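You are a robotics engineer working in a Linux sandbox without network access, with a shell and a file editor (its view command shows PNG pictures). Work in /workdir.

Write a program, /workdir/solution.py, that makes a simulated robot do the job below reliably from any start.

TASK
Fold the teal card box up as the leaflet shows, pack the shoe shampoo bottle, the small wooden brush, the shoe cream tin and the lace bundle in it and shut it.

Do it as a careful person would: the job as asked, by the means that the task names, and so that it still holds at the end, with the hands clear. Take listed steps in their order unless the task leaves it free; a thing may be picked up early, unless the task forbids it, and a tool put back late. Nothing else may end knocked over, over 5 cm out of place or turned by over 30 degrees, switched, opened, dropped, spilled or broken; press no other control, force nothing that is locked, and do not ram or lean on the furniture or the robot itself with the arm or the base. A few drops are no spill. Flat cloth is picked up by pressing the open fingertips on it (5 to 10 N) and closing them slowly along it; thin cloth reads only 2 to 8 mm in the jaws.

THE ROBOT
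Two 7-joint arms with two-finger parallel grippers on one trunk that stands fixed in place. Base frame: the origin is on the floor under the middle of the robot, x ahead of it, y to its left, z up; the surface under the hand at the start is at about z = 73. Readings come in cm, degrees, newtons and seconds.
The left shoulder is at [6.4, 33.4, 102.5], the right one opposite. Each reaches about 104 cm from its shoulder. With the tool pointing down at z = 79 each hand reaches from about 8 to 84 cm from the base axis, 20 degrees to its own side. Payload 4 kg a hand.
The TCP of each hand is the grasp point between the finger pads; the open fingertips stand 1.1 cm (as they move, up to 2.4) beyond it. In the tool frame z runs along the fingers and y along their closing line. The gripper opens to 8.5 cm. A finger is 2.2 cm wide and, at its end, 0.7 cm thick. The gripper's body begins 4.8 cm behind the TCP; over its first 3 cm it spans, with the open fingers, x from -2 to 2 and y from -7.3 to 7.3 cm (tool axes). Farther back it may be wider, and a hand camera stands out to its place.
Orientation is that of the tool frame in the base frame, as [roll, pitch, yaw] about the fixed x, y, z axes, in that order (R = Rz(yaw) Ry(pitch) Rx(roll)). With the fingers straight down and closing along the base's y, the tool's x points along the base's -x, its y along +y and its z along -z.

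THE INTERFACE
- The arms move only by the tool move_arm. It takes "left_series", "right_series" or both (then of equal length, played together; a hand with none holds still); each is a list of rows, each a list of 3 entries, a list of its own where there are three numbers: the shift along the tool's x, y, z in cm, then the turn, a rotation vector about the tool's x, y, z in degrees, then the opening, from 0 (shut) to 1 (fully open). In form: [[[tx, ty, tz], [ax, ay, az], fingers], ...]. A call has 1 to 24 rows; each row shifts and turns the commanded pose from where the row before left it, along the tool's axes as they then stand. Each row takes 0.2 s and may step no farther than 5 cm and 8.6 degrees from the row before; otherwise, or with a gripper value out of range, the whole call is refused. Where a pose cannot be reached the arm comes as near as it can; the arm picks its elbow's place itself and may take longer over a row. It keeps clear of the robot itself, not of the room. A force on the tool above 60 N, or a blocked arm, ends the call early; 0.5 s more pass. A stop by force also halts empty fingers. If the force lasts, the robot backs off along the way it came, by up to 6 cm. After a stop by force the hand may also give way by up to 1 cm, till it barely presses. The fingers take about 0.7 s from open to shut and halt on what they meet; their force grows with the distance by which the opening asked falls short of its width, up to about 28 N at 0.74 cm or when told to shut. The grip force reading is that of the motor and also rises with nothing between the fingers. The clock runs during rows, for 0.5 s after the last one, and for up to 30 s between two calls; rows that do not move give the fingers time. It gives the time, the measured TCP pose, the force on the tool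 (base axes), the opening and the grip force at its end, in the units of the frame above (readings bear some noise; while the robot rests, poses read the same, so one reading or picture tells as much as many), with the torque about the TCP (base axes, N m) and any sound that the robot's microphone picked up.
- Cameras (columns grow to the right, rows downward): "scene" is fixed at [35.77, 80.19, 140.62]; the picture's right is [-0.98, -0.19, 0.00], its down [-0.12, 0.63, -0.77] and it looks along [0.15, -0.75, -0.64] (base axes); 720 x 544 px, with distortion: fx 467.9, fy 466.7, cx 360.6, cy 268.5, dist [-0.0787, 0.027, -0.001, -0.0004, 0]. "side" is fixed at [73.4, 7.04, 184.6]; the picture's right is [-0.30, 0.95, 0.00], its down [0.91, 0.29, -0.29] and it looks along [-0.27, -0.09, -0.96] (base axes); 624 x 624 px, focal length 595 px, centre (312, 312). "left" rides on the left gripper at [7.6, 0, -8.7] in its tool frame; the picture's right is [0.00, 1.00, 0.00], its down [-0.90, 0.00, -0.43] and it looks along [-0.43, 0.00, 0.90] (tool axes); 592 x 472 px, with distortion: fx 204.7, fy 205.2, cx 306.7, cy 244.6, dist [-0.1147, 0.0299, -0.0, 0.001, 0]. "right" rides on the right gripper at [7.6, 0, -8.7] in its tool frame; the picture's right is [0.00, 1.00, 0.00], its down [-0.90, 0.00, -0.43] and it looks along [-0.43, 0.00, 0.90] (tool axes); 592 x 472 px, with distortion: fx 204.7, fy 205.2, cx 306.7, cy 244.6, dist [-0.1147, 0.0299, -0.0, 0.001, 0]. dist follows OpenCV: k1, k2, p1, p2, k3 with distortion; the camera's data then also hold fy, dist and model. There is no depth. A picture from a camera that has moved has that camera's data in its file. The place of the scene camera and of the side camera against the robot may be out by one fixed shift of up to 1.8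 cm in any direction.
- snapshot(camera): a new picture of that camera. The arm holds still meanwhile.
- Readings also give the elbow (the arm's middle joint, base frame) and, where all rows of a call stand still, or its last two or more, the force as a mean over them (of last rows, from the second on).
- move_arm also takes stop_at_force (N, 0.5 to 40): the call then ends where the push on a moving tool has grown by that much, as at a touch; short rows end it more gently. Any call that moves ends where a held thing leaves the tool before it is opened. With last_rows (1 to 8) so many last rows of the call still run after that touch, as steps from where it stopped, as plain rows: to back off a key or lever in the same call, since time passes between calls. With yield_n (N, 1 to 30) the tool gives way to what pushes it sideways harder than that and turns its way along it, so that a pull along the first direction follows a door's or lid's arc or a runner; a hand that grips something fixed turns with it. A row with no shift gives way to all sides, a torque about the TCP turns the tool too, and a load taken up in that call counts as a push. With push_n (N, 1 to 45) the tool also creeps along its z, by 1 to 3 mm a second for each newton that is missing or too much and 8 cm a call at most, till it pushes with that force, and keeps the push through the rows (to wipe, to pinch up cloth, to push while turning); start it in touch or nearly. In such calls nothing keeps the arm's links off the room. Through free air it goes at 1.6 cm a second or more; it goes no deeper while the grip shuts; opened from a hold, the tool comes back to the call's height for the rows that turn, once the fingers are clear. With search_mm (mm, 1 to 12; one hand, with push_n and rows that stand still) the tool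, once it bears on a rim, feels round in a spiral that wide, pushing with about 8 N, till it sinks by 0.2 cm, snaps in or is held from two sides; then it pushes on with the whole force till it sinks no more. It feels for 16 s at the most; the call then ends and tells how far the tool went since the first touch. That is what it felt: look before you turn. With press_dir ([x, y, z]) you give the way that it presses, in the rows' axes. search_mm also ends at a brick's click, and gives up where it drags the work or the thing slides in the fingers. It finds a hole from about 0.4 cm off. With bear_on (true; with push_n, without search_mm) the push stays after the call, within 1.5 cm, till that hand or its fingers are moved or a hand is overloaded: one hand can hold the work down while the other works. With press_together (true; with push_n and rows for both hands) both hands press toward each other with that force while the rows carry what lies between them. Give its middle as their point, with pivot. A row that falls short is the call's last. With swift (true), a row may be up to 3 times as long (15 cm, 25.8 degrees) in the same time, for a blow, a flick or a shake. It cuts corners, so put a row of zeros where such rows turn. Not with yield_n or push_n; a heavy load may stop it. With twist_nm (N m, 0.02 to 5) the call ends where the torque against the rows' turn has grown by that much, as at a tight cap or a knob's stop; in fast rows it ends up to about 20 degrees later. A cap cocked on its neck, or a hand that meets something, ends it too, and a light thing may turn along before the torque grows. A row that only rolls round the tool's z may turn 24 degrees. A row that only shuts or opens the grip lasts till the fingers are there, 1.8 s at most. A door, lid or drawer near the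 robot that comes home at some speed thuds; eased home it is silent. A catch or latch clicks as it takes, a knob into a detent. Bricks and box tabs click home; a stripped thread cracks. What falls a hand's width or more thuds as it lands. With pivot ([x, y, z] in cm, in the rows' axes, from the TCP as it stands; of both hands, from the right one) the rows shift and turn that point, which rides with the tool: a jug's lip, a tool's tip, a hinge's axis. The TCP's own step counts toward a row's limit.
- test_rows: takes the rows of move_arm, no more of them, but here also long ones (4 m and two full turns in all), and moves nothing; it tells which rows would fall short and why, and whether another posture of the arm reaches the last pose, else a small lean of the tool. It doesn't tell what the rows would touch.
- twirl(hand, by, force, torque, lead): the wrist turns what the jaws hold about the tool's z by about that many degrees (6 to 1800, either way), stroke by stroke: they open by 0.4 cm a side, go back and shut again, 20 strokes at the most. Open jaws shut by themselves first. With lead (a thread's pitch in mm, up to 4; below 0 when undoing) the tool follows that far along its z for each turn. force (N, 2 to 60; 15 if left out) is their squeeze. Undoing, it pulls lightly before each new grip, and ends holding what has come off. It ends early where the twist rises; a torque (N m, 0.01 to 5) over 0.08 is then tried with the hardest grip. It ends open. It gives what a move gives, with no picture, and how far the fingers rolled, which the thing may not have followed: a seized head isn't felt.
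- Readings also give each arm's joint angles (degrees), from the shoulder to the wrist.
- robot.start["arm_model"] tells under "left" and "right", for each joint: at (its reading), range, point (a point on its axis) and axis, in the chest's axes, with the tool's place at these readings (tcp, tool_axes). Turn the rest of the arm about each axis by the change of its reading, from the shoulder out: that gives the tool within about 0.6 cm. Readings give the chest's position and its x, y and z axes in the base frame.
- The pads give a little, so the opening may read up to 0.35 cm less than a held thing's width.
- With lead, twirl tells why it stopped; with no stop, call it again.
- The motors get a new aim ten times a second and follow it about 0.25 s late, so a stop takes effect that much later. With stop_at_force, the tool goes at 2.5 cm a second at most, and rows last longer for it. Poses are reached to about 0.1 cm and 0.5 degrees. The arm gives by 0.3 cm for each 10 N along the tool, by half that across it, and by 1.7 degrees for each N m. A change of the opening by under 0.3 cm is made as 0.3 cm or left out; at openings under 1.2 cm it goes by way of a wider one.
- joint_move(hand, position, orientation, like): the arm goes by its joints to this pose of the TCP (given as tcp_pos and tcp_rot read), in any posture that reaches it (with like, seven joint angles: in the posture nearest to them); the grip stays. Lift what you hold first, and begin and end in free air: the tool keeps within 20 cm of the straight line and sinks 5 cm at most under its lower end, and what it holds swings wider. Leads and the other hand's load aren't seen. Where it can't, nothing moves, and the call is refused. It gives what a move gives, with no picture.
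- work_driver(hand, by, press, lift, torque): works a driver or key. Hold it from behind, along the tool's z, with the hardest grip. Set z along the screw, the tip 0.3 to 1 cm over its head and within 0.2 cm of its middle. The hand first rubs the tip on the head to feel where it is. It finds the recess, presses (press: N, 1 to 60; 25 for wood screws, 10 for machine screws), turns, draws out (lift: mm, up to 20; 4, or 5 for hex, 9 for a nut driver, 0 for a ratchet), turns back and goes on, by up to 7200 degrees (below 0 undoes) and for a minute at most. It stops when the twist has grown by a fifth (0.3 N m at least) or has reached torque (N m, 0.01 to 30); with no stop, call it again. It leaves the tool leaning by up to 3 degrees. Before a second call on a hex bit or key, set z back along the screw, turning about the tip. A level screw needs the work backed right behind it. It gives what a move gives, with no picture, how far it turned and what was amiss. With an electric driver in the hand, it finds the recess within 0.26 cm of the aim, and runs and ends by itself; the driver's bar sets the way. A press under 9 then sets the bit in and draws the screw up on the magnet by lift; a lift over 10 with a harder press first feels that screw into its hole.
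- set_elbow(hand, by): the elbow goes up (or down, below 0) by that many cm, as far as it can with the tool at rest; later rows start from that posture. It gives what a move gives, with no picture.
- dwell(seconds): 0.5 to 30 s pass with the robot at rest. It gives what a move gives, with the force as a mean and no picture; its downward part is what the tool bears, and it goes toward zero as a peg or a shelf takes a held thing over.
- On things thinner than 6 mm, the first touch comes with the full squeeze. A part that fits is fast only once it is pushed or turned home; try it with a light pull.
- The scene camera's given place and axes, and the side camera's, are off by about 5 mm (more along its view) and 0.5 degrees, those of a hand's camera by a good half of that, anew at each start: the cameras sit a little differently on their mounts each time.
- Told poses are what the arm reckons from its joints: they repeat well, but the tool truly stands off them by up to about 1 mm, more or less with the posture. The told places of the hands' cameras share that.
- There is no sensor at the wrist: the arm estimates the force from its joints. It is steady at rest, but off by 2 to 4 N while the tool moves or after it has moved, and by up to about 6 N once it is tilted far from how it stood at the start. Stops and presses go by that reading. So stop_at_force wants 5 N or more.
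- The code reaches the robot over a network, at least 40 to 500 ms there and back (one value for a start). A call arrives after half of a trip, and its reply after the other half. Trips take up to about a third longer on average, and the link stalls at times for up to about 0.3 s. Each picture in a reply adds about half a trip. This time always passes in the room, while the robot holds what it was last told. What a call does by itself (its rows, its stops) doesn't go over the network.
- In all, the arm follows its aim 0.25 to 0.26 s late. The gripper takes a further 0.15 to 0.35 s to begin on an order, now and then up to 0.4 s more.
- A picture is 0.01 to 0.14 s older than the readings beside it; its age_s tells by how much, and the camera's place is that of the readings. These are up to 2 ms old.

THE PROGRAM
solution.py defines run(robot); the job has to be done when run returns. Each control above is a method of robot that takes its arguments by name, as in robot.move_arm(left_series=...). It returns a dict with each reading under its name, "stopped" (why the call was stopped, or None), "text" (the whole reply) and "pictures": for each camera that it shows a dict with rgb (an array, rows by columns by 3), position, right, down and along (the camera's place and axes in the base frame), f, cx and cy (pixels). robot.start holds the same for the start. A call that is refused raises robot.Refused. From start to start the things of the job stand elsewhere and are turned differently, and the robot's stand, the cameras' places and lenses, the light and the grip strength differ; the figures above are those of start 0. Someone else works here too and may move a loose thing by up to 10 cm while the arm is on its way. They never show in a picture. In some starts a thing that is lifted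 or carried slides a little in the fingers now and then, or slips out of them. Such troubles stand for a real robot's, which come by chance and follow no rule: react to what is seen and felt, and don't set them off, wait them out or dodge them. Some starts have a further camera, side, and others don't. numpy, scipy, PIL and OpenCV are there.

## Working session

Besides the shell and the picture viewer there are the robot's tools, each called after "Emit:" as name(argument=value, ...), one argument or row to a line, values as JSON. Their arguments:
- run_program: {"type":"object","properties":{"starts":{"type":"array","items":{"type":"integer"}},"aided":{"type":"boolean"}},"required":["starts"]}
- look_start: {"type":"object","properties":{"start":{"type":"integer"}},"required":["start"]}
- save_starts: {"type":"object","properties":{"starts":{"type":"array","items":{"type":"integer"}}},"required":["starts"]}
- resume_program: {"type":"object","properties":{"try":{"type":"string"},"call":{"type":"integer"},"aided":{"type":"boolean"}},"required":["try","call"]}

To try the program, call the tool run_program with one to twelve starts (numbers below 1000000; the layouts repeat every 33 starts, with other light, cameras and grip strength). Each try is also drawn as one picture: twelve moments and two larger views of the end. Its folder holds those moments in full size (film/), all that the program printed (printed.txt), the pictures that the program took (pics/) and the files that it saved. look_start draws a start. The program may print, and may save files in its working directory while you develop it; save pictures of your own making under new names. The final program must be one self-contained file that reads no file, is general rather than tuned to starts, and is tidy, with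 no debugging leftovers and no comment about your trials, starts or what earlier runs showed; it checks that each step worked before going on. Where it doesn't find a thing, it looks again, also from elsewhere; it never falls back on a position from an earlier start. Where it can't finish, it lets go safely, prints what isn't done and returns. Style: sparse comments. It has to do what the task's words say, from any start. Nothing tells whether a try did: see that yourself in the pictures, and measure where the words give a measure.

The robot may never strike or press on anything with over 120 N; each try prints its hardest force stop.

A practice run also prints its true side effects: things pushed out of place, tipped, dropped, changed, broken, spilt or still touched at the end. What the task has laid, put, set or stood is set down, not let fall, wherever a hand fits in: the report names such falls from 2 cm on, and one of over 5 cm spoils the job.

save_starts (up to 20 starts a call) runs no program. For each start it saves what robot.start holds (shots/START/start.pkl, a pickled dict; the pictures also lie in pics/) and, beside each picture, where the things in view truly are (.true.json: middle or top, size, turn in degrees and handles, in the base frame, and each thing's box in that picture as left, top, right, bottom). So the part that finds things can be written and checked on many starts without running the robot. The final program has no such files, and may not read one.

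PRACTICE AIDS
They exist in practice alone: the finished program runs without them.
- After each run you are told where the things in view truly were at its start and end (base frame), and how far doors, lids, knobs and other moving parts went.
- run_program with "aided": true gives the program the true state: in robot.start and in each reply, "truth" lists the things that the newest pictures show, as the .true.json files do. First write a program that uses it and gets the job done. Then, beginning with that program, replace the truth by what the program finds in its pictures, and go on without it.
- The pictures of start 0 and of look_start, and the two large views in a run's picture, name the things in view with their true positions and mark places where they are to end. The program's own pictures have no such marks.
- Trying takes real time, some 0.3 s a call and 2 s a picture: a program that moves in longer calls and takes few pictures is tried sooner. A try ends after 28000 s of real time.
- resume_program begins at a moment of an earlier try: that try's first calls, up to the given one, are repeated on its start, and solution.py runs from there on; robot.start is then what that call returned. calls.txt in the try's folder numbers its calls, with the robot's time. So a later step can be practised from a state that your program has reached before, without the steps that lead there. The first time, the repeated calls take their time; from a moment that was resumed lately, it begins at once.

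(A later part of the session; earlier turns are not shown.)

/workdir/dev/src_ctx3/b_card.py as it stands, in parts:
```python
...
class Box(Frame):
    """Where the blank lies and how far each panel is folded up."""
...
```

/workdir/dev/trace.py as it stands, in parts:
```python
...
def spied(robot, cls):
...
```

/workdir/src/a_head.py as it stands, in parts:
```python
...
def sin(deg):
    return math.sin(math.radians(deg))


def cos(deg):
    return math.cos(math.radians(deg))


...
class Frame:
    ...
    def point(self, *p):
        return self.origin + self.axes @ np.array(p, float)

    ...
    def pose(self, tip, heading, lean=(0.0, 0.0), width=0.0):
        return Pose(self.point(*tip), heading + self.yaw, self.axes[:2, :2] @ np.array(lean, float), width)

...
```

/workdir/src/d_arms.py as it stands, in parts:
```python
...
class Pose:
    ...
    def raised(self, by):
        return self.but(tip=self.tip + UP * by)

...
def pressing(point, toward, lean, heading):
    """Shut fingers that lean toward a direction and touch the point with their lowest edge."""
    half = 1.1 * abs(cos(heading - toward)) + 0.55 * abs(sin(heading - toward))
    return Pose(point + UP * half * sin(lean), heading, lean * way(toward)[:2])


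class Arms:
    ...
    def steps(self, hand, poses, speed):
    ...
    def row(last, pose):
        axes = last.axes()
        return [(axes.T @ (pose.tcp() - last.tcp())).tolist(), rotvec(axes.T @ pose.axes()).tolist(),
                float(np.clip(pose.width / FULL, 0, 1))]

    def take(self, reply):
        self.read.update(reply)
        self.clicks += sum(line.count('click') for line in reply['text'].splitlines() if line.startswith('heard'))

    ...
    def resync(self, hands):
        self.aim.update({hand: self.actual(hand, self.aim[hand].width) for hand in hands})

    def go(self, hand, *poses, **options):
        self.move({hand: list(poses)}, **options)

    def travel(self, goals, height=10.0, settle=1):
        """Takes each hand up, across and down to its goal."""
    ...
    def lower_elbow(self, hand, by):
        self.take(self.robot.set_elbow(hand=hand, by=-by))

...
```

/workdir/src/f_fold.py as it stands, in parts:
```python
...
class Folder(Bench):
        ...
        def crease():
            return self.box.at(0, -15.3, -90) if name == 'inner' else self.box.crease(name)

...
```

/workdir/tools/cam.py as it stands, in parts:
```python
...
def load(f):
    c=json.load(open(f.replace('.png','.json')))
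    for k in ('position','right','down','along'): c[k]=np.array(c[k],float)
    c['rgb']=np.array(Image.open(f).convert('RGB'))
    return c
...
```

```bash
cd /workdir; cat src/g_pack.py src/a_head.py src/b_card.py
```

```text
class Packer(Folder):
    """Packing the goods and shutting the lid."""

    def base(self, point):
        """The height of the surface under a point."""
        if (abs(self.tray.local(point)[:2]) < (13.75, 6.25)).all():
            return 0.4
        return CARD if (abs(self.box.local(point)[:2]) < (10, 9)).all() else 0.0

    def spot(self, goods, near, radius):
        """Notes where the right hand's camera sees these goods."""
        view = self.view('right')
        for good in goods:
            self.goods[good.name] = find_good(view, good, near, radius, self.base(near))

    def seek(self, good):
        """Looks for a good on the tray, in the box and on the table round them."""
        tray, box = self.tray.origin, self.box.origin
        places = [(tray, self.tray.yaw + 90), (box, 90)]
        places += [(middle + (x, 0, 0), 0) for middle in ((tray + box) / 2, tray, box) for x in (0, -14, 14)]
        for point, heading in places:
            self.arms.travel({'right': self.overlook('right', point, self.outward(point, heading), 21)}, 14)
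            self.spot([g for g in GOODS if g is good or not self.goods.get(g.name)], point, 24)
            if self.goods[good.name]:
                return
        raise Trouble(f'the {good.name} is nowhere to be seen')

    @staticmethod
    def outward(point, heading):
        """This heading or its opposite, whichever points away from the right shoulder."""
        away = bearing('right', point)
        return away + wrap(2 * (heading - away)) / 2

    def packed(self, good):
        place = self.goods.get(good.name)
        return bool(place) and all((abs(self.box.local(place.point(end * (good.length / 2 - 1), 0, 0))[:2]) < (9.3, 8.2)).all()
                                   for end in (1, -1))

    def pick(self, good):
        """Grips a good across its width. Gives the hand's pose."""
        arms = self.arms
        wide = good.width + 1.5

        def grip(z, width):
            place = self.goods[good.name]
            round_top = good.length == good.width
            heading = bearing('right', place.origin) if round_top else self.outward(place.origin, place.yaw)
            pose = Pose(place.point(0, 0, self.base(place.origin) + 0.7 + z), heading, width=width).reachable('right', 70.5)
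            return pose.raised(0.9 * sin(abs(pose.lean @ way(heading + 90)[:2])))

        for _ in range(5):
            if not self.goods.get(good.name):
                self.seek(good)
            before, hover = self.goods[good.name].origin, grip(10, wide)
            arms.travel({'right': hover.but(tip=hover.tip - way(hover.heading) * 3).reachable('right', 70.5)}, 11)
            self.spot([good], before, 13)
            if self.goods[good.name] and np.linalg.norm(self.goods[good.name].origin - before) < 2:
                break
        else:
            raise Trouble(f'the {good.name} does not stay in place')
        arms.go('right', grip(6, wide), grip(2.4, wide), settle=1)
        arms.go('right', grip(0, wide), stop_at_force=14)
        arms.go('right', grip(0, good.width - 0.8), settle=4)
        return arms.aim['right']

    def grips(self, good):
        return abs(self.arms.width('right') - good.width) < 0.5

    def set_down(self, good, pose):
        """Lowers the good in the fingers until it touches, at about this pose, and lets go."""
        arms = self.arms
        arms.go('right', pose.raised(1.4), speed=10, settle=1)
        try:
            arms.go('right', pose.raised(-0.3), stop_at_force=8)
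        except Trouble:
            if not self.grips(good):
                raise
        arms.loaded = False
        down = arms.actual('right').but(width=good.width + 0.9)
        arms.go('right', down.raised(0.1), settle=3)
        arms.go('right', down.but(tip=down.tip - down.axes()[:, 2] * 8))

    def pack(self, good, _):
        arms = self.arms

        def over(z):
            x, y = good.place
            z += CARD + 0.7 * cos(good.lean) + good.width / 2 * sin(abs(good.lean))
            return self.box.pose((x + 0.7 * sin(good.lean), y, z), 90, (good.lean, home.lean @ way(home.heading)[:2]), home.width)

        arms.travel({'left': self.watch()}, 27, settle=0)
        home = self.pick(good)
        self.goods[good.name] = None
        if not self.grips(good):
            raise Trouble(f'the {good.name} is not between the fingers')
        arms.loaded = True
        try:
            arms.go('right', home.raised(2), speed=10)
            arms.go('right', home.above(9).reachable('right', 70.5), over(7.8), settle=1)
            if not self.grips(good):
                raise Trouble(f'the {good.name} slipped out of the fingers')
            if self.look('left') > 0.3:
                self.approach(lambda: {'right': over(7.8)}, ['left'], 9, anywhere=True)
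            self.set_down(good, over(0))
        except Trouble:
            if arms.loaded and self.grips(good):
                arms.go('right', arms.aim['right'].above(10), home.above(10).reachable('right', 70.5))
                self.set_down(good, home)
            raise
        self.count_packed([good])

    def count_packed(self, goods):
        self.arms.travel({'right': self.overlook('right', self.box.point(0, -1, 0), self.box.yaw + 90, 15)}, 9)
        self.spot(goods, self.box.origin, 14)

    def front_finger(self, r, z, lean):
        return self.box.crease('front').pose((r + 1.1 * cos(lean), 0, z - 1.1 * sin(lean)), 0, (lean, 0))

    def crease_lid(self):
        """With one finger, pushes the back wall upright and bends the lid over the box."""
        arms, crease = self.arms, self.box.crease('back')

        def at(r, z):
            return crease.pose((r + 1.1, 0, z), 0)

        def lid(angle, along):
            return at(0.15 * cos(angle) - along * sin(angle), 5.96 + along * cos(angle) + 0.15 * sin(angle))

        arms.go('left', at(23.5, 24), at(23.5, 7))
        arms.go('left', *[at(23.1 * cos(back) + 0.15, 23.1 * sin(back) - 2.5) for back in range(25, 91, 5)],
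                *[lid(angle, 14.6 - angle / 15) for angle in range(5, 61, 5)], speed=8)
        arms.wait(3)
        arms.go('left', *[lid(angle, 11) for angle in range(50, -1, -10)], at(12, 19), speed=8)
        self.box.folds.update({'back': 45.0, 'lid': 30.0})

    def shut(self, _):
        """The open left hand brings the lid down while a right finger steers the flap behind the front wall."""
        arms, finger = self.arms, self.front_finger

        def jaws(r, z, lean):
            return self.box.crease('back').pose((r - 4 * cos(lean), 0, z + 4 * sin(lean)), -90, (lean, 0), 8)

        arms.travel({'left': self.watch().above(self.clearance() + 2)}, self.clearance() + 2, settle=0)
        self.approach(lambda: {'right': finger(2, 13, 45)}, HANDS, 13)
        arms.go('right', finger(2, 5, 45), finger(0.2, 5, 45))
        arms.go('left', self.box.crease('back').pose((21, 0, self.clearance() + 6), 0))
        if self.box.folds['lid'] < 20:
            self.crease_lid()
        else:
            arms.go('left', self.box.crease('back').pose((19, 0, 19), 0))
        arms.go('left', jaws(14, 12, 40), jaws(13, 5.5, 60))
        arms.go('left', jaws(4, 5.5, 60), jaws(1.5, 4.5, 60), jaws(0.15, 3.5, 55), jaws(0.15, 3.5, 43), speed=5, settle=1)
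        self.box.folds.update({'back': 88.0, 'lid': 62.0})
        arms.go('right', finger(5, 5, 45), finger(6, 9, 8))
        arms.go('right', finger(2.3, 9.2, 8), finger(1.2, 8.3, 8), finger(0, 7.2, 8), finger(-1.3, 6.9, 8), speed=3, settle=1)
        for lean in (37, 31):
            arms.go('left', jaws(0.15, 3.5, lean), speed=3, settle=1)
        arms.go('right', finger(3, 7.5, 8), speed=4)
        arms.go('left', jaws(0.15, 3.5, 24), speed=3, settle=1)
        arms.go('left', jaws(2, 9, 24), jaws(6, 16, 24))
        arms.go('right', finger(3, 12, 0), finger(-4, 12, 0))
        arms.go('right', finger(-4, 5.9, 0), speed=5, settle=1)
        arms.wait(4)
        arms.go('right', finger(-4, 7, 0), speed=2)
        self.box.folds.update({'back': 88.0, 'lid': 91.0, 'flap': 88.0})
        self.check_lid()

    def check_lid(self):
        """Looks at the lid from both sides, once it has had time to spring back."""
        self.arms.travel({'left': self.overlook('left', self.box.point(-14, 0, 0), -90, 22),
                          'right': self.overlook('right', self.box.point(14, -1, 0), 90, 22)}, 22)
        self.arms.wait(3)
        self.look(*HANDS, ranges={'lid': (30, 96), 'back': (36, 90)})

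    def is_shut(self):
        return self.box.folds['back'] > 80 and self.box.folds['back'] + self.box.folds['lid'] > 174

    def fill(self):
        for _ in range(3):
            for good in GOODS:
                self.attempt(f'pack the {good.name}', partial(self.pack, good), partial(self.packed, good), tries=5)
            self.count_packed(GOODS)
            if all(map(self.packed, GOODS)):
                return
        raise Trouble('could not keep all goods in the box')

    def close(self):
        self.step('shut the lid', self.shut, self.is_shut, {'back': (12, 90), 'lid': (0, 96), 'flap': (20, 100)})

    def leave(self):
        self.withdraw()
        try:
            self.arms.travel({hand: self.rest(hand).above(30) for hand in HANDS}, 30)
        except Trouble:
            pass


"""Folds the teal card box, packs the four goods in it and shuts it."""
import math
import re
from functools import partial

import cv2
import numpy as np
from scipy import ndimage, optimize
from scipy.spatial.transform import Rotation

HANDS = ('left', 'right')
OTHER = {'left': 'right', 'right': 'left'}
SHOULDER = {'left': np.array([6.4, 33.4, 102.5]), 'right': np.array([6.4, -33.4, 102.5])}
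FULL = 8.5
TABLE = 73.0
UP = np.array([0.0, 0.0, 1.0])


class Trouble(Exception):
    pass


def sin(deg):
    return math.sin(math.radians(deg))


def cos(deg):
    return math.cos(math.radians(deg))


def wrap(deg):
    return (deg + 180.0) % 360.0 - 180.0


def turn(vector):
    return Rotation.from_rotvec(np.asarray(vector, float), degrees=True).as_matrix()


def rotvec(matrix):
    return Rotation.from_matrix(matrix).as_rotvec(degrees=True)


def way(deg):
    return np.array([cos(deg), sin(deg), 0.0])


class Frame:
    """Level axes on the table."""

    def __init__(self, x, y, yaw):
        self.origin = np.array([x, y, TABLE], float)
        self.yaw = float(yaw)
        self.axes = turn([0, 0, yaw])

    def point(self, *p):
        return self.origin + self.axes @ np.array(p, float)

    def local(self, p):
        return (np.asarray(p, float) - self.origin) @ self.axes

    def pose(self, tip, heading, lean=(0.0, 0.0), width=0.0):
        return Pose(self.point(*tip), heading + self.yaw, self.axes[:2, :2] @ np.array(lean, float), width)

    def at(self, x, y, yaw):
        return Frame(*self.point(x, y, 0)[:2], self.yaw + yaw)


# The blank in its own axes: x across it, y from the front wall to the lid.
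CARD = 0.3


class Panel:
    def __init__(self, parent, hinge, outward, outline):
        self.parent, self.outward = parent, outward
        self.hinge = np.array([*hinge, CARD / 2])
        corners = np.array(outline, float)
        if cv2.contourArea(corners.astype(np.float32), True) < 0:
            corners = corners[::-1]
        rim, out = [], []
        for a, b in zip(corners, np.roll(corners, -1, 0)):
            length = np.linalg.norm(b - a)
            count = max(1, round(length / 0.8))
            rim += [a + (b - a) * (i + 0.5) / count for i in range(count)]
            out += [[(b - a)[1] / length, -(b - a)[0] / length, 0.0]] * count
        self.rim = np.c_[rim, np.full(len(rim), CARD / 2)]
        self.out = np.array(out)
        self.border = np.array([[*(a + (b - a) * k / 4), CARD / 2]
                                for a, b in zip(corners, np.roll(corners, -1, 0)) for k in range(4)])
        low, high = corners.min(0), corners.max(0)
        count = np.maximum(np.round((high - low) / 2.8), 1).astype(int)
        grid = (np.stack(np.meshgrid(*map(np.arange, count)), -1).reshape(-1, 2) + 0.5) * (high - low) / count + low
        inside = [p for p in grid if cv2.pointPolygonTest(corners.astype(np.float32), tuple(p), False) > 0]
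        self.inside = np.c_[inside, np.full(len(inside), CARD / 2)]


def mirrored(half):
    return half + [(-x, y) for x, y in reversed(half)]


def cut_panels():
    panels = {
        'floor': Panel(None, (0, 0), 0, mirrored([(10.15, -9.16), (10.15, 9.15)])),
        'front': Panel('floor', (0, -9.16), -90, mirrored([(10.15, -9.16), (10.15, -14.97)])),
        'top': Panel('front', (0, -14.97), -90, mirrored([(9.8, -14.97), (9.8, -15.65)])),
        'inner': Panel('top', (0, -15.65), -90, mirrored(
            [(9.8, -15.65), (9.5, -21.35), (7.3, -21.35), (7.1, -21.68), (4.1, -21.68), (3.9, -21.35)])),
        'back': Panel('floor', (0, 9.15), 90, mirrored([(10.15, 9.15), (10.15, 14.96)])),
        'lid': Panel('back', (0, 14.96), 90, mirrored([(9.7, 14.96), (9.7, 32.25)])),
        'flap': Panel('lid', (0, 32.25), 90, mirrored([(9.25, 32.25), (8.1, 37.5)]))}
    wing = [(9.7, 15.6), (11.4, 16.3), (12.6, 17.5), (13.8, 19.3), (14.8, 21.3), (14.8, 29.8), (9.7, 31.8)]
    ear = [(10.4, 8.82), (15.85, 8.82), (15.85, 12.8), (14.8, 14.85), (10.4, 14.85)]
    for s in (1, -1):
        panels['side', s] = Panel('floor', (s * 10.15, 0), 90 - s * 90,
                                  [(s * x, y) for x, y in ((10.15, -8.82), (15.95, -8.82), (15.95, 8.82), (10.15, 8.82))])
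        panels['wing', s] = Panel('lid', (s * 9.7, 25.5), 90 - s * 90, [(s * x, y) for x, y in wing])
        for e in (1, -1):
            panels['ear', s, e] = Panel(('side', s), (s * 13, e * 8.82), e * 90, [(s * x, e * y) for x, y in ear])
    return panels


PANELS = cut_panels()


class Box(Frame):
    """Where the blank lies and how far each panel is folded up."""

    def __init__(self, x, y, yaw, folds=None):
        super().__init__(x, y, yaw)
        self.folds = dict(folds or dict.fromkeys(PANELS, 0.0))

    def moved(self, x, y, yaw):
        return Box(x, y, yaw, self.folds)

    def crease(self, name):
        """Axes on a panel's crease, with x pointing out along the flat panel."""
        return self.at(*PANELS[name].hinge[:2], PANELS[name].outward)

    def placed(self):
        """For each panel the rotation and shift from the flat blank to the base frame."""
        out = {None: (self.axes, self.origin)}
        for name, panel in PANELS.items():
            axes, shift = out[panel.parent]
            if self.folds[name]:
                fold = turn(way(panel.outward - 90) * self.folds[name])
                axes, shift = axes @ fold, shift + axes @ (panel.hinge - fold @ panel.hinge)
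            out[name] = axes, shift
        del out[None]
        return out

    def points(self, kind):
        return np.vstack([getattr(PANELS[name], kind) @ axes.T + shift for name, (axes, shift) in self.placed().items()])
```

```bash
cd /workdir; cat dev/trace.py dev/m2.py dev/mk.py tools/ed.py tools/lib.py; ls runs | tail -20; ls runs/043_start15; grep -n "==" runs/043_start15/trace.txt | tail -20
```

```text
# ---- development tracer (never in the final program) ----
import sys, pickle, base64, time
LOG = open('trace.txt', 'w')
TRUE = {('side', -1): 'left side', ('side', 1): 'right side', ('ear', -1, -1): 'left front ear', ('ear', 1, -1): 'right front ear',
        ('ear', -1, 1): 'left back ear', ('ear', 1, 1): 'right back ear', 'front': 'front wall', 'top': 'wall top', 'inner': 'inner wall',
        'back': 'back wall', 'lid': 'lid', ('wing', -1): 'left lid wing', ('wing', 1): 'right lid wing', 'flap': 'lid flap'}
AB = dict(zip(TRUE, 'LS RS lfe rfe lbe rbe FW WT IW BW LID lw rw FL'.split()))
class Spy:
    def __init__(self, robot):
        self.r, self.start, self.Refused, self.n, self.t, self.truth = robot, robot.start, robot.Refused, FIRST, robot.start.get('t', 0), {}
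        self.last = {}; self.job = None; self.see(robot.start)
    def see(self, reply):
        T = reply.get('truth') or []
        if isinstance(T, dict): T = T.get('things', [])
        self.now = {t['name'].replace('teal card box ', ''): t for t in T}
        self.truth.update(self.now)
    def __getattr__(self, name):
        def call(**k):
            reply = getattr(self.r, name)(**k); self.n += 1; self.t = reply.get('t', self.t); self.see(reply)
            for line in reply.get('text', '').split('\n'):
                if line.startswith(('stopped in', 'heard')) or 'out of reach' in line: log('  ! ' + line[:200])
            return reply
        return call
def log(s):
    print('%d %.0f %s' % (SPY.n, SPY.t, s), file=LOG, flush=True)
def caller():
    f = sys._getframe(2)
    while f.f_code.co_name in ('go', 'travel', '_move', 'approach', '_look', '<lambda>'): f = f.f_back
    return '%s:%d' % (f.f_code.co_name, f.f_lineno)
def changes():
    out = ''
    for k, n in TRUE.items():
        if n in SPY.now and abs(SPY.now[n]['now'] - SPY.last.get(k, 0)) > 1.5:
            SPY.last[k] = SPY.now[n]['now']; out += ' %s=%.0f' % (AB[k], SPY.last[k])
    b = SPY.now.get('teal card box')
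    if b:
        v = np.array([*b['centre'], b['yaw'] / 4, b['tilt'] / 4])
        if abs(v - SPY.last.get('box', 0)).max() > 0.25:
            SPY.last['box'] = v; out += ' [%.1f %.1f %.1f y%.0f t%.0f]' % (*b['centre'], b['yaw'], b['tilt'])
    return out
def true_yaw():
    d = SPY.now; b = d['teal card box']; c = np.array(b['centre'][:2]); ys = []
    for n, off in (('front wall', 90), ('back wall', -90), ('left side', 180), ('right side', 0)):
        if n in d:
            v = np.array(d[n]['pivot'][:2]) - c; ys.append(wrap(math.degrees(math.atan2(v[1], v[0])) + off - b['yaw']))
    return b['yaw'] + (0.7 * np.mean(ys) if ys else 0)
_move0, _look0, _att0, _view0 = Arms.move, Bench.look, Bench.attempt, Bench.view
def _move(self, paths, *a, **k):
    who = caller()
    try: _move0(self, paths, *a, **k)
    finally:
        s = ''; box = SPY.job.box if SPY.job and SPY.job.box else Frame(0, 0, 0)
        for h in HANDS:
            F = self.force(h) @ box.axes
            if h in paths or abs(F).max() > 45:
                s += ' %s(%.1f %.1f %.2f|%.0f %.0f %.0f|w%.1f)' % (h[0], *box.local(self.actual(h).tip), *F, self.width(h))
        if 'roll_front' in who and 'right' in paths and SPY.job.box.folds['top'] == 50: s += ' elb%s' % np.round(self.read['left_elbow'])
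        log(who + s + changes())
LOOKS = []
def _look(self, *hands, **k):
    who = caller(); before = self.box; n0 = SPY.n; t0 = time.process_time()
    try:
        r = _look0(self, *hands, **k)
    except Trouble:
        log('LOOK FAILED %s %s' % (who, changes())); raise
    finally:
        LOOKS.append(dict(n=n0, hands=hands, k={a: b for a, b in k.items() if a != 'earlier'}, box=(*before.origin[:2], before.yaw, dict(before.folds)), cor=dict(self.corrections), latched=self.latched, truth=SPY.now))
        pickle.dump(LOOKS, open('looks.pkl', 'wb'))
    b = self.box; s = ''
    if 'teal card box' in SPY.now:
        s = 'err %.2f %.2f %.1f' % (*(b.origin[:2] - SPY.now['teal card box']['centre'][:2]), wrap(b.yaw - true_yaw()))
        s += ''.join(' %s%+.0f' % (AB[p], b.folds[p] - SPY.now[n]['now']) for p, n in TRUE.items() if n in SPY.now and abs(b.folds[p] - SPY.now[n]['now']) > 2.5)
    log('LOOK %s %s seen %.0f sh %.2f wr %.3f db %.2f %s cpu%.1f' % (who, hands[0][0], b.seen, b.share, b.wrong, b.doubt, s, time.process_time() - t0))
    return r
def state(job):
    d = {k: v for k, v in vars(job).items() if k not in ('robot', 'arms', 'box', 'tray', 'goods')}
    d['goods'] = {k: v and (*v.origin[:2], v.yaw) for k, v in job.goods.items()}
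    d['box'] = job.box and (*job.box.origin[:2], job.box.yaw, job.box.folds); d['tray'] = job.tray and (*job.tray.origin[:2], job.tray.yaw)
    d['aim'] = {h: vars(p) for h, p in job.arms.aim.items()}
    return d
STATES = {}; FAILS = []; MAXFAIL = 4
class Enough(Exception): pass
def _att(self, what, action, done, *a, **k):
    def act(count):
        STATES[SPY.n] = pickle.loads(pickle.dumps(state(self))); pickle.dump(STATES, open('states.pkl', 'wb'))
        log('== %s %d' % (what, count))
        if count and 'straight' not in what:
            FAILS.append(what)
            if len(FAILS) > MAXFAIL: raise Enough(what)
        return action(count)
    return _att0(self, what, act, done, *a, **k)
Arms.move, Bench.look, Bench.attempt = _move, _look, _att
def spied(robot, cls):
    global SPY
    SPY = Spy(robot); job = SPY.job = cls(SPY)
    if RESUME:
        d = pickle.loads(base64.b64decode(RESUME))
        job.arms.aim = {h: Pose(**v) for h, v in d.pop('aim').items()}
        job.goods = {k: v and Frame(*v) for k, v in d.pop('goods', {}).items()}
        job.box, job.tray = Box(*d.pop('box')), Frame(*d.pop('tray')); vars(job).update(d)
    return job
def finish(job):
    STATES[SPY.n] = state(job); pickle.dump(STATES, open('states.pkl', 'wb')); print('end', SPY.n, SPY.t, FAILS)
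_spot0 = Packer.spot
def _spot(self, goods, near, radius):
    t0 = time.process_time(); _spot0(self, goods, near, radius); s = ''
    for g in goods:
        f, t = self.goods[g.name], SPY.now.get(g.name); s += ' ' + g.name.split()[-1]
        if f: s += ' sc%.2f' % f.score + (' in(%.1f %.1f)' % tuple(self.box.local(f.origin)[:2]) if self.packed(g) else '')
        else: s += ' NONE'
        if t and f: s += ' err(%.1f %.1f %.0f)' % (*Frame(*t['centre'][:2], t['yaw']).local(f.origin)[:2], wrap(2 * (f.yaw - t['yaw'])) / 2)
        if t and (not f or t['tilt'] > 3): s += ' TRUE %s t%.0f' % (t['centre'], t['tilt'])
    log('SPOT' + s + ' cpu%.1f' % (time.process_time() - t0))
Packer.spot = _spot


def run(robot):
    job = spied(robot, Packer)
    try:
        if not RESUME: job.survey()
        if job.box.folds['back'] < 20: job.fold()
        job.fill()
        job.close()
    except (Trouble, Enough) as e:
        print('GAVE UP', e)
    finish(job)
    job.leave(); job.arms.picture('scene'); log('END' + changes())
#!/usr/bin/env python3
"""mk.py main.py [run_folder call] -> solution.py with tracer"""
import sys,glob,pickle,base64,py_compile
s=''.join(open(f).read() for f in sorted(glob.glob('/workdir/src/[a-y]_*.py')))
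first,res=0,''
if len(sys.argv)>2:
    first=int(sys.argv[3]); res=base64.b64encode(pickle.dumps(pickle.load(open(glob.glob('/workdir/runs/%s*/states.pkl'%sys.argv[2])[0],'rb'))[first])).decode()
s+='FIRST=%d\nRESUME=%r\n'%(first,res)+open('/workdir/dev/trace.py').read()+open(sys.argv[1]).read()
open('/workdir/solution.py','w').write(s); py_compile.compile('/workdir/solution.py',doraise=True); print('built')
import re
def sub(f, old, new):
    s=open(f).read()
    assert s.count(old)==1, (f, s.count(old), old[:60])
    open(f,'w').write(s.replace(old,new))
def between(f, a, b, new):
    s=open(f).read(); i=s.index(a); j=s.index(b,i) if b else len(s)
    open(f,'w').write(s[:i]+new+s[j:])
import json,pickle,glob,time,sys
sys.path.insert(0,'/workdir/tools')
for f in sorted(glob.glob('/workdir/src/[a-y]_*.py')): exec(compile(open(f).read(),f,'exec'))
from PIL import Image
def loadpic(f):
    c=json.load(open(f.replace('.png','.json'))); c['rgb']=np.array(Image.open(f).convert('RGB')); return c
def loadview(f,corr=np.zeros(6)): return View(f.split('_')[-1][:-4],loadpic(f),corr)
def truths(n):
    out={}
    for f in glob.glob('/workdir/shots/%d/pics/*.true.json'%n):
        d=json.load(open(f)); d=d if isinstance(d,list) else d['things']
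        out.update({t['name']:t for t in d})
    return out
def overlay(v,box,scale=2):
    im=cv2.resize(np.clip(v.rgb,0,255).astype(np.uint8),None,fx=scale,fy=scale,interpolation=cv2.INTER_CUBIC)
    for b in v.rim_points(box)[2]:
        cv2.polylines(im,[np.round(((v.project(b)+0.5)*scale-0.5)*8).astype(np.int32)],True,(255,0,0),1,cv2.LINE_AA,3)
    idx,goal,ac,n=v.match(box,0.4)
    for g in goal: cv2.circle(im,tuple(np.round((g+0.5)*scale-0.5).astype(int)),1,(255,255,0),-1)
    return im
039_start9
040_start15
040_start2
040_start9
041_start0
041_start11
041_start13
041_start17
041_start2
041_start20
041_start23
041_start27
041_start3
041_start30
041_start5
041_start8
042_start15
042_start3
043_start15
043_start2
calls.txt
film
film.png
looks.pkl
pics
printed.txt
solution.py
states.pkl
trace.txt
3:8 16 == lay the blank straight 0
11:17 29 == fold a side up 0
38:44 83 == fold a side up 0
66:72 135 == fold an ear in 0
80:88 172 == fold an ear in 0
90:99 200 == fold an ear in 0
104:114 233 == fold an ear in 0
114:125 261 == lock the front wall 0
153:165 341 == lock the front wall 1
176:189 389 == lock the front wall 2
199:213 438 == lock the front wall 3
222:237 486 == lock the front wall 4
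244:260 533 == lock the front wall 5
```

```bash
cd /workdir; sed -n 114,156p runs/043_start15/trace.txt; cat runs/043_start15/printed.txt | head -20
```

```text
125 261 == lock the front wall 0
126 266 roll_front:1061 l(0.1 -22.7 9.76|-0 -4 -0|w0.0) r(0.1 3.0 13.35|-0 -1 -1|w0.0)
127 266 LOOK roll_front:1061 l seen 61 sh 0.75 wr 0.002 db 0.05 err 0.07 -0.14 0.1 cpu0.1
128 268 hold:790 r(0.1 3.0 1.95|-3 -1 1|w0.0)
129 269 hold:793 r(-0.0 2.9 0.45|-1 4 13|w0.0)
130 270 hold:793 r(-0.0 2.8 0.45|4 9 29|w0.0)
131 270 LOOK stand:939 l seen 70 sh 0.80 wr 0.002 db 0.05 err 0.19 -0.12 0.1 cpu0.1
132 272 pry:907 l(0.1 -22.6 0.63|1 -2 2|w0.0)
133 273 pry:908 l(0.2 -22.5 0.03|4 -0 11|w0.0)
134 276 pry:910 l(0.1 -21.7 0.03|4 -24 7|w0.0)
135 278 pry:912 l(-0.0 -21.7 0.33|1 -23 1|w0.0)
136 281 pry:922 l(0.0 -20.2 3.92|2 -20 9|w0.0) WT=14 IW=28
137 282 pry:925 l(0.1 -23.2 3.35|1 -0 -0|w0.0) WT=-0 IW=9
138 284 stand:942 l(0.1 -19.1 9.14|1 -4 1|w6.5)
139 284 LOOK stand:943 l seen 70 sh 0.73 wr 0.002 db 0.03 err 0.17 0.02 -0.0 IW+4 cpu0.1
140 285 stand:945 l(0.0 -19.2 3.15|2 -4 -1|w6.5)
141 286 stand:946 l(0.1 -19.2 0.39|1 -3 3|w6.5)
142 290 stand:947 l(0.0 -14.9 3.59|1 -9 3|w6.6) WT=14 IW=47
143 292 stand:949 l(0.1 -15.6 3.65|2 -5 2|w0.3) FW=3 WT=11 IW=76
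144 295 roll_front:1065 l(0.1 -13.2 8.20|-0 -3 -4|w0.3) RS=88 rfe=86 FW=51 WT=3 IW=37
145 296 roll_front:1066 l(0.0 -12.4 8.36|-0 -5 1|w2.0) FW=47 IW=45
146 300 roll_front:1067 l(0.1 -3.7 6.44|1 -3 6|w2.0) LS=88 lfe=90 rfe=90 FW=90 WT=12 IW=83
147 302 roll_front:1069 l(0.1 -11.3 12.84|1 -2 0|w2.0) lfe=88 rfe=87 FW=45 WT=1 IW=41
148 305 roll_front:1071 l(0.1 -18.8 6.64|2 -2 1|w5.5)
150 312 roll_front:1072 l(0.1 -7.5 3.88|3 -6 6|w3.8) lfe=90 rfe=90 FW=90 WT=11 IW=118 [50.8 27.4 73.1 y-180 t0]
151 313 roll_front:1076 l(0.0 -7.7 2.49|1 -6 7|w3.4) IW=133
152 315 roll_front:1076 l(-0.0 -8.2 1.83|3 -4 6|w2.4) WT=32 IW=128
153 317 roll_front:1076 l(0.0 -8.7 1.67|2 -3 3|w1.4) WT=49 IW=124
154 320 roll_front:1080 l(-1.6 -8.8 1.63|5 -3 0|w1.5) [51.1 27.6 73.1 y179 t0]
156 324   ! right hand out of reach, approached as far as the arm can: row 5 (row 5: the arm would meet the other arm; short by 3.4 cm and 6.0 degrees)
156 324 roll_front:1085 r(1.4 0.5 8.70|-2 1 -0|w0.0) elb[ 41.  16. 120.] WT=51 [51.5 27.5 73.1 y180 t0]
157 326 withdraw:749 l(-1.9 -8.8 1.83|1 -2 3|w6.0) lfe=88 rfe=88 FW=71 WT=28 IW=83 [51.5 28.0 73.2 y180 t0]
158 328 withdraw:749 l(-1.9 -8.7 15.79|1 -3 -0|w6.0) FW=52 WT=27 IW=73 [51.4 26.9 73.2 y180 t0]
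159 329 withdraw:749 r(1.4 0.5 8.72|-3 1 0|w0.0)
160 331 withdraw:749 r(1.5 0.5 16.00|-1 1 -2|w0.0)
161 334 inspect:761 r(13.5 47.2 22.18|1 -1 -1|w0.0)
162 338 inspect:764 l(-7.0 9.0 18.77|1 -5 1|w8.5)
164 341 inspect:766 l(6.0 9.0 18.75|0 -2 1|w8.5)
165 341 LOOK inspect:768 l seen 242 sh 0.88 wr 0.007 db 0.02 err 0.04 0.04 -0.1 rfe-4 lbe+3 WT+24 IW-21 cpu0.4
165 341 == lock the front wall 1
166 345 roll_front:1061 l(0.1 -22.7 13.79|1 -2 2|w0.0) r(0.0 3.0 13.26|-2 -2 -0|w0.0)
167 345 LOOK roll_front:1061 l seen 70 sh 0.72 wr 0.005 db 0.05 err 0.13 1.23 0.1 lfe-4 rfe-5 lbe+3 FW+14 WT+23 IW-22 cpu0.1
168 347 hold:790 r(0.0 3.0 1.90|-3 -1 1|w0.0)
lock the front wall: right hand out of reach, approached as far as the arm can: row 5 (row 5: the arm would meet the other arm; short by 3.4 cm and 6.0 degrees)
lock the front wall: right hand out of reach, approached as far as the arm can: row 4 (row 4: the arm would meet the other arm; short by 2.7 cm and 5.0 degrees)
lock the front wall: right hand out of reach, approached as far as the arm can: row 4 (row 4: the arm would meet the other arm; short by 2.7 cm and 5.0 degrees)
lock the front wall: right hand out of reach, approached as far as the arm can: row 4 (row 4: the arm would meet the other arm; short by 2.7 cm and 5.0 degrees)
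lock the front wall: right hand out of reach, approached as far as the arm can: row 4 (row 4: the arm would meet the other arm; short by 2.8 cm and 5.0 degrees)
GAVE UP lock the front wall
end 260 533.2 ['lock the front wall', 'lock the front wall', 'lock the front wall', 'lock the front wall', 'lock the front wall']
```

View /workdir/runs/043_start15/film.png

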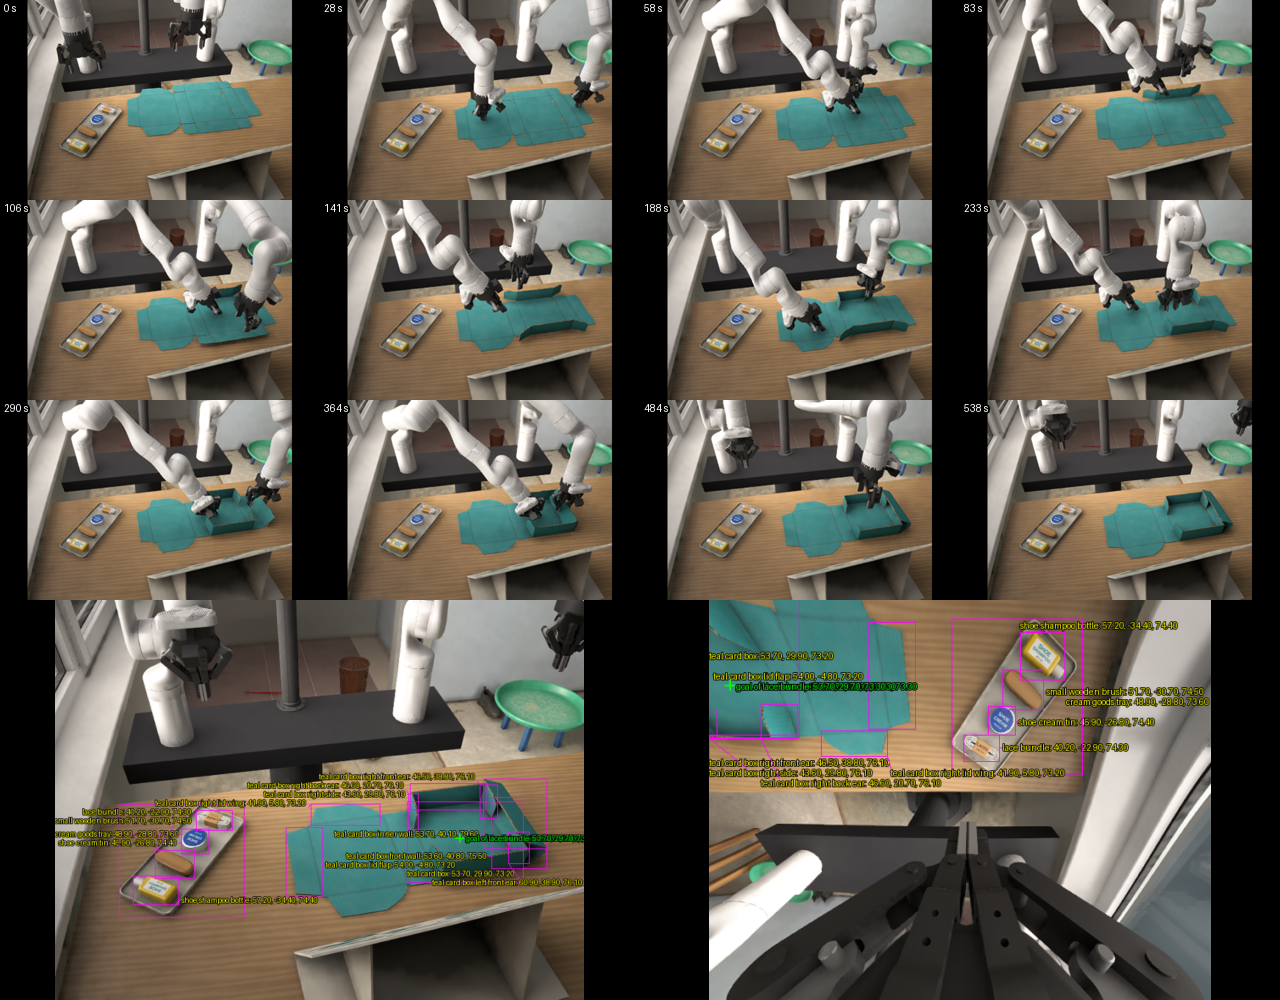

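```bash
cd /workdir; cat > dev/e13.py <<'EOF'

def run(robot):
    job = spied(robot, Packer); arms = job.arms
    def elb(s): print(s, np.round(arms.read['left_elbow']), np.round(arms.read['left_joint angles']))
    def probe(poses):
        st = arms.steps('right', poses, 22)[:24]
        r = job.robot.test_rows(right_series=[arms.row(*p) for p in zip([arms.aim['right']] + st, st)])
        return r['text'][:230].replace('\n', ' ')
    sign = -1; heading = -90
    for x0, y0 in ((50.5, 27.5), (55.2, 29)):
        box = Box(x0, y0, 180); crease = box.crease('front')
        def at(r, z, width, lean=0):
            return crease.pose((r - width / 2 * cos(lean), 0, z + width / 2 * sin(lean)), heading, (lean, 0), width)
        held = pressing(box.point(0, 3, 0), 270, 35, 360)
        arms.travel({'left': at(13.4, 14, 0), 'right': held.raised(13)}, 14); elb('hover')
        q = np.array(arms.read['left_joint angles']) + (-25, 5, -45, 0, 24, 5, -20)
        arms.take(job.robot.joint_move(hand='left', position=arms.read['left_tcp_pos'], orientation=arms.read['left_tcp_rot'], like=q.tolist())); elb('jm')
        print(arms.read['text'][:100].replace('\n', ' '))
        arms.resync(['left'])
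        arms.go('left', at(11.5, 11, 5.5, 20), at(11.5, 9, 5.5, 45), at(11.5, 4.9, 5.5, 45)); elb('lean')
        arms.go('left', *[at(*place) for place in ((7, 4.9, 5.5, 45), (0.3, 4.1, 5.5, 45), (0.15, 3.9, 4.0, 0))], speed=3); elb('roll')
        cage = crease.pose((-0.45, 2 * sign, 1.9), heading, (0, 15 * sign), 1.5)
        arms.go('left', cage, speed=3, settle=2); elb('cage')
        for k in range(2):
            for lean in ((-20, 20), (-28, 20), (-35, 15)):
                ridge = crease.pose((-0.6, -5 * sign, 6.1), heading, lean)
                print(lean, probe([ridge.raised(4), ridge]))
            if k == 0: arms.lower_elbow('left', 5); elb('lower')
        arms.go('left', cage.raised(12))
EOF
python3 dev/mk.py dev/e13.py
```

```text
built
```

Emit:
run_program(
  starts=[15],
  aided=true,
)

```text
start 15: the program ran to its end; ended at 48 s after 29 calls; force stops 0; side effects: none; picture: runs/044_start15/film.png
truly, at the start (base frame, cm): teal card box middle [43.3, 23.4, 73.1], turned 178.0 degrees; shoe shampoo bottle middle [57.2, -34.4, 74.4], turned -123.0 degrees; teal card box inside top [43.3, 23.2, 73.3], turned 178.0 degrees; small wooden brush middle [51.7, -30.7, 74.5], turned -128.0 degrees; shoe cream tin middle [45.9, -26.8, 74.4], turned -125.0 degrees; lace bundle middle [40.2, -22.9, 74.3], turned -121.0 degrees; cream goods tray middle [48.9, -28.8, 73.6], turned -125.0 degrees; teal card box back wall middle [42.8, 11.3, 73.1], turned to -0.0 degrees (shut 90.0, open 0.0); teal card box lid flap middle [41.9, -11.3, 73.1], turned to 0.0 degrees (shut 90.0, open 0.0); teal card box lid middle [42.4, -0.2, 73.1], turned to 0.0 degrees (shut 90.0, open 0.0); teal card box left back ear middle [55.9, 11.1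, 73.1], turned to 0.0 degrees (shut 90.0, open 0.0); teal card box right back ear middle [29.8, 12.1, 73.1], turned to 0.0 degrees (shut 90.0, open 0.0); teal card box left lid wing middle [54.3, -1.1, 73.1], turned to 0.0 degrees (shut 90.0, open 0.0); teal card box left side middle [56.4, 22.8, 73.1], turned to 0.0 degrees (shut 90.0, open 0.0); teal card box right lid wing middle [30.4, -0.1, 73.1], turned to 0.0 degrees (shut 90.0, open 0.0); teal card box right side middle [30.3, 23.9, 73.1], turned to -0.0 degrees (shut 90.0, open 0.0)
truly, at the end (base frame, cm): teal card box middle [43.3, 23.4, 73.1], turned 178.0 degrees; shoe shampoo bottle middle [57.2, -34.4, 74.4], turned -123.0 degrees; teal card box inside top [43.3, 23.2, 73.3], turned 178.0 degrees; small wooden brush middle [51.7, -30.7, 74.5], turned -128.0 degrees; shoe cream tin middle [45.9, -26.8, 74.4], turned -125.0 degrees; lace bundle middle [40.2, -22.9, 74.3], turned -121.0 degrees; teal card box left side middle [56.4, 22.8, 73.1], turned to 0.0 degrees (shut 90.0, open 0.0); teal card box left front ear middle [56.8, 34.6, 73.1], turned to -0.0 degrees (shut 90.0, open 0.0); teal card box left back ear middle [55.9, 11.1, 73.1], turned to 0.0 degrees (shut 90.0, open 0.0); teal card box wall top middle [43.9, 38.7, 73.1], turned to -0.0 degrees (shut 90.0, open 0.0); teal card box front wall middle [43.8, 35.4, 73.1], turned to -0.0 degrees (shut 90.0, open 0.0); teal card box inner wall middle [44.1, 41.9, 73.1], turned to -0.0 degrees (shut 90.0, open 0.0); teal card box back wall middle [42.8, 11.3, 73.1], turned to -0.0 degrees (shut 90.0, open 0.0); teal card box right side middle [30.3, 23.9, 73.1], turned to -0.0 degrees (shut 90.0, open 0.0); teal card box left lid wing middle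 [54.3, -1.1, 73.1], turned to 0.0 degrees (shut 90.0, open 0.0); box folding leaflet middle [82.4, 12.3, 86.3], turned -86.0 degrees
truly, parts that move: teal card box back wall turns from 90 (shut) to 0 (open) degrees: -0 at the start, -0 to -0 on the way, -0 at the end; teal card box lid flap turns from 90 (shut) to 0 (open) degrees: 0 at the start, 0 to 0 on the way, 0 at the end; teal card box lid turns from 90 (shut) to 0 (open) degrees: 0 at the start, 0 to 0 on the way, 0 at the end; teal card box left back ear turns from 90 (shut) to 0 (open) degrees: 0 at the start, 0 to 0 on the way, 0 at the end; teal card box right back ear turns from 90 (shut) to 0 (open) degrees: 0 at the start, 0 to 0 on the way, 0 at the end; teal card box left lid wing turns from 90 (shut) to 0 (open) degrees: 0 at the start, 0 to 0 on the way, 0 at the end; teal card box left side turns from 90 (shut) to 0 (open) degrees: 0 at the start, 0 to 0 on the way, 0 at the end; teal card box right lid wing turns from 90 (shut) to 0 (open) degrees: 0 at the start, 0 to 0 on the way, 0 at the end
hover [ 27.  39. 138.] [-13.  32.  13.  94.  -8.  55.  28.]
jm [ 24.  48. 137.] [-38.  34. -26.  93.  17.  57.   6.]
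t: 10.8 left_tcp_pos: [50.46, 50.18, 89.28] left_tcp_rot: [179.9, 0.0, -0.2] left_wrist_force: [-2.1
lean [ 25.  66. 121.] [-59.  64. -39.  77.  -3.  72.  33.]
roll [ 32.  39. 135.] [-11.  39. -12. 105.  13.  37.  -9.]
cage [ 38.  40. 129.] [-11.  52. -13.  83.  12.  62.  -6.]
(-20, 20) every row is in reach
(-28, 20) every row is in reach
(-35, 15) every row is in reach
lower [ 38.  50. 124.] [-26.  60. -45.  82.  39.  71. -26.]
(-20, 20) every row is in reach
(-28, 20) every row is in reach
(-35, 15) every row is in reach
hover [ 26.  57. 131.] [-48.  48. -53.  82.  39.  70.  -9.]
jm [ 26.  63. 123.] [-55.  61. -78.  82.  60.  84. -22.]
t: 31.5 left_tcp_pos: [55.22, 51.5, 89.47] left_tcp_rot: [-180.0, -0.1, 0.1] left_wrist_force: [-0.3
lean [ 24.  71. 104.] [-63.  88. -86.  64.  42.  88.   2.]
roll [ 35.  57. 121.] [-39.  64. -67.  94.  64.  68. -45.]
cage [ 40.  54. 116.] [-30.  72. -64.  70.  55.  86. -30.]
(-20, 20) every row is in reach
(-28, 20) every row is in reach
(-35, 15) every row is in reach
lower [ 40.  56. 111.] [-32.  80. -77.  70.  67.  94. -35.]
(-20, 20) every row is in reach
(-28, 20) every row is in reach
(-35, 15) every row is in reach
```

```bash
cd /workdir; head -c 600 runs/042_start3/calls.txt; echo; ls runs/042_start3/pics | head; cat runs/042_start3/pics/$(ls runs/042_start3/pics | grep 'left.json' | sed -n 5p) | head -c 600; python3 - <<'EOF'
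import pickle,glob
for n in (0,1,2,3,5,8,9,11,15,20,27,30):
    f='/workdir/shots/%d/start.pkl'%n
    try: d=pickle.load(open(f,'rb'))
    except Exception as e: print(n,e); continue
    print(n,d['left_joint angles'],d['right_joint angles'])
EOF
```

```text
1 6.0 s move_arm
2 7.4 s move_arm
3 7.5 s snapshot
4 7.7 s snapshot
5 13.3 s move_arm
6 14.7 s move_arm
7 14.8 s snapshot
8 15.0 s snapshot
9 19.6 s move_arm
10 19.7 s snapshot
11 19.9 s snapshot
12 21.0 s move_arm
13 22.4 s move_arm
14 27.0 s move_arm
15 28.4 s move_arm
16 28.5 s snapshot
17 28.7 s snapshot
18 30.4 s move_arm
19 30.5 s snapshot
20 30.7 s snapshot
21 31.8 s move_arm
22 33.2 s move_arm
23 36.2 s move_arm
24 37.6 s move_arm
25 37.8 s snapshot
26 37.9 s snapshot
27 42.8 s move_arm
28 42.9 s snapshot
29 44.4 s move_arm
30 46.0 s move_arm
31 47.2 s move_arm
32 47.3 s snapshot
33 49
000_left.json
000_left.png
000_right.json
000_right.png
000_scene.json
000_scene.png
000_side.json
000_side.png
004_left.json
004_left.png
{"position": [55.86, 42.05, 93.92], "right": [0.0945, -0.9955, -0.0015], "down": [-0.898, -0.0857, 0.4316], "along": [-0.4298, -0.0395, -0.902], "f": 204.7, "cx": 306.7, "cy": 244.6, "fy": 205.2, "dist": [-0.1147, 0.0299, -0.0, 0.001, 0], "model": "radial", "age_s": 0.048}0 [43.6, 20.6, -1.1, 89.3, 0.4, 70.0, 135.2] [0.8, 33.5, 45.9, 78.9, -23.9, 77.6, -134.5]
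1 [-6.1, 27.6, -38.3, 77.6, 16.9, 80.5, 148.2] [-26.0, 32.8, -56.4, 83.3, 27.5, 78.5, 148.4]
2 [-4.5, 29.2, -39.3, 76.0, 18.2, 81.1, 146.0] [-3.7, 19.2, -41.3, 84.1, 12.6, 81.5, 142.1]
3 [4.2, 32.9, -30.0, 80.0, 16.7, 71.5, 144.5] [39.6, 38.1, 73.8, 90.7, -37.1, 79.4, -142.0]
5 [36.8, 19.8, -9.0, 90.6, 3.2, 69.9, 133.5] [13.9, 35.5, 50.8, 76.8, -27.2, 80.1, -144.0]
8 [-20.2, 33.5, -56.1, 88.9, 28.6, 73.1, 139.9] [-31.1, 30.9, -57.5, 87.6, 26.5, 76.1, 150.8]
9 [-0.7, 17.2, -34.5, 86.7, 9.8, 79.2, 145.6] [-17.3, 31.7, -50.0, 90.0, 25.3, 70.3, 142.9]
11 [0.5, 34.6, -42.8, 70.5, 22.9, 83.2, 139.4] [-36.1, 39.4, -65.6, 82.7, 35.8, 80.6, 149.7]
15 [7.9, 22.5, -33.1, 80.9, 12.2, 80.1, 139.1] [-34.6, 37.7, -78.3, 88.1, 36.8, 84.2, 134.9]
20 [1.1, 30.6, -32.5, 78.7, 16.4, 75.4, 146.0] [-22.4, 32.7, -58.7, 87.6, 28.4, 75.9, 140.7]
27 [-0.2, 29.3, -34.5, 74.4, 16.2, 81.0, 146.6] [-44.6, 9.4, 6.9, 109.1, -1.3, 61.5, -127.9]
30 [22.0, 23.6, -16.9, 77.5, 6.8, 79.9, 141.2] [-41.6, 38.3, -75.5, 88.8, 37.3, 82.1, 143.7]
```

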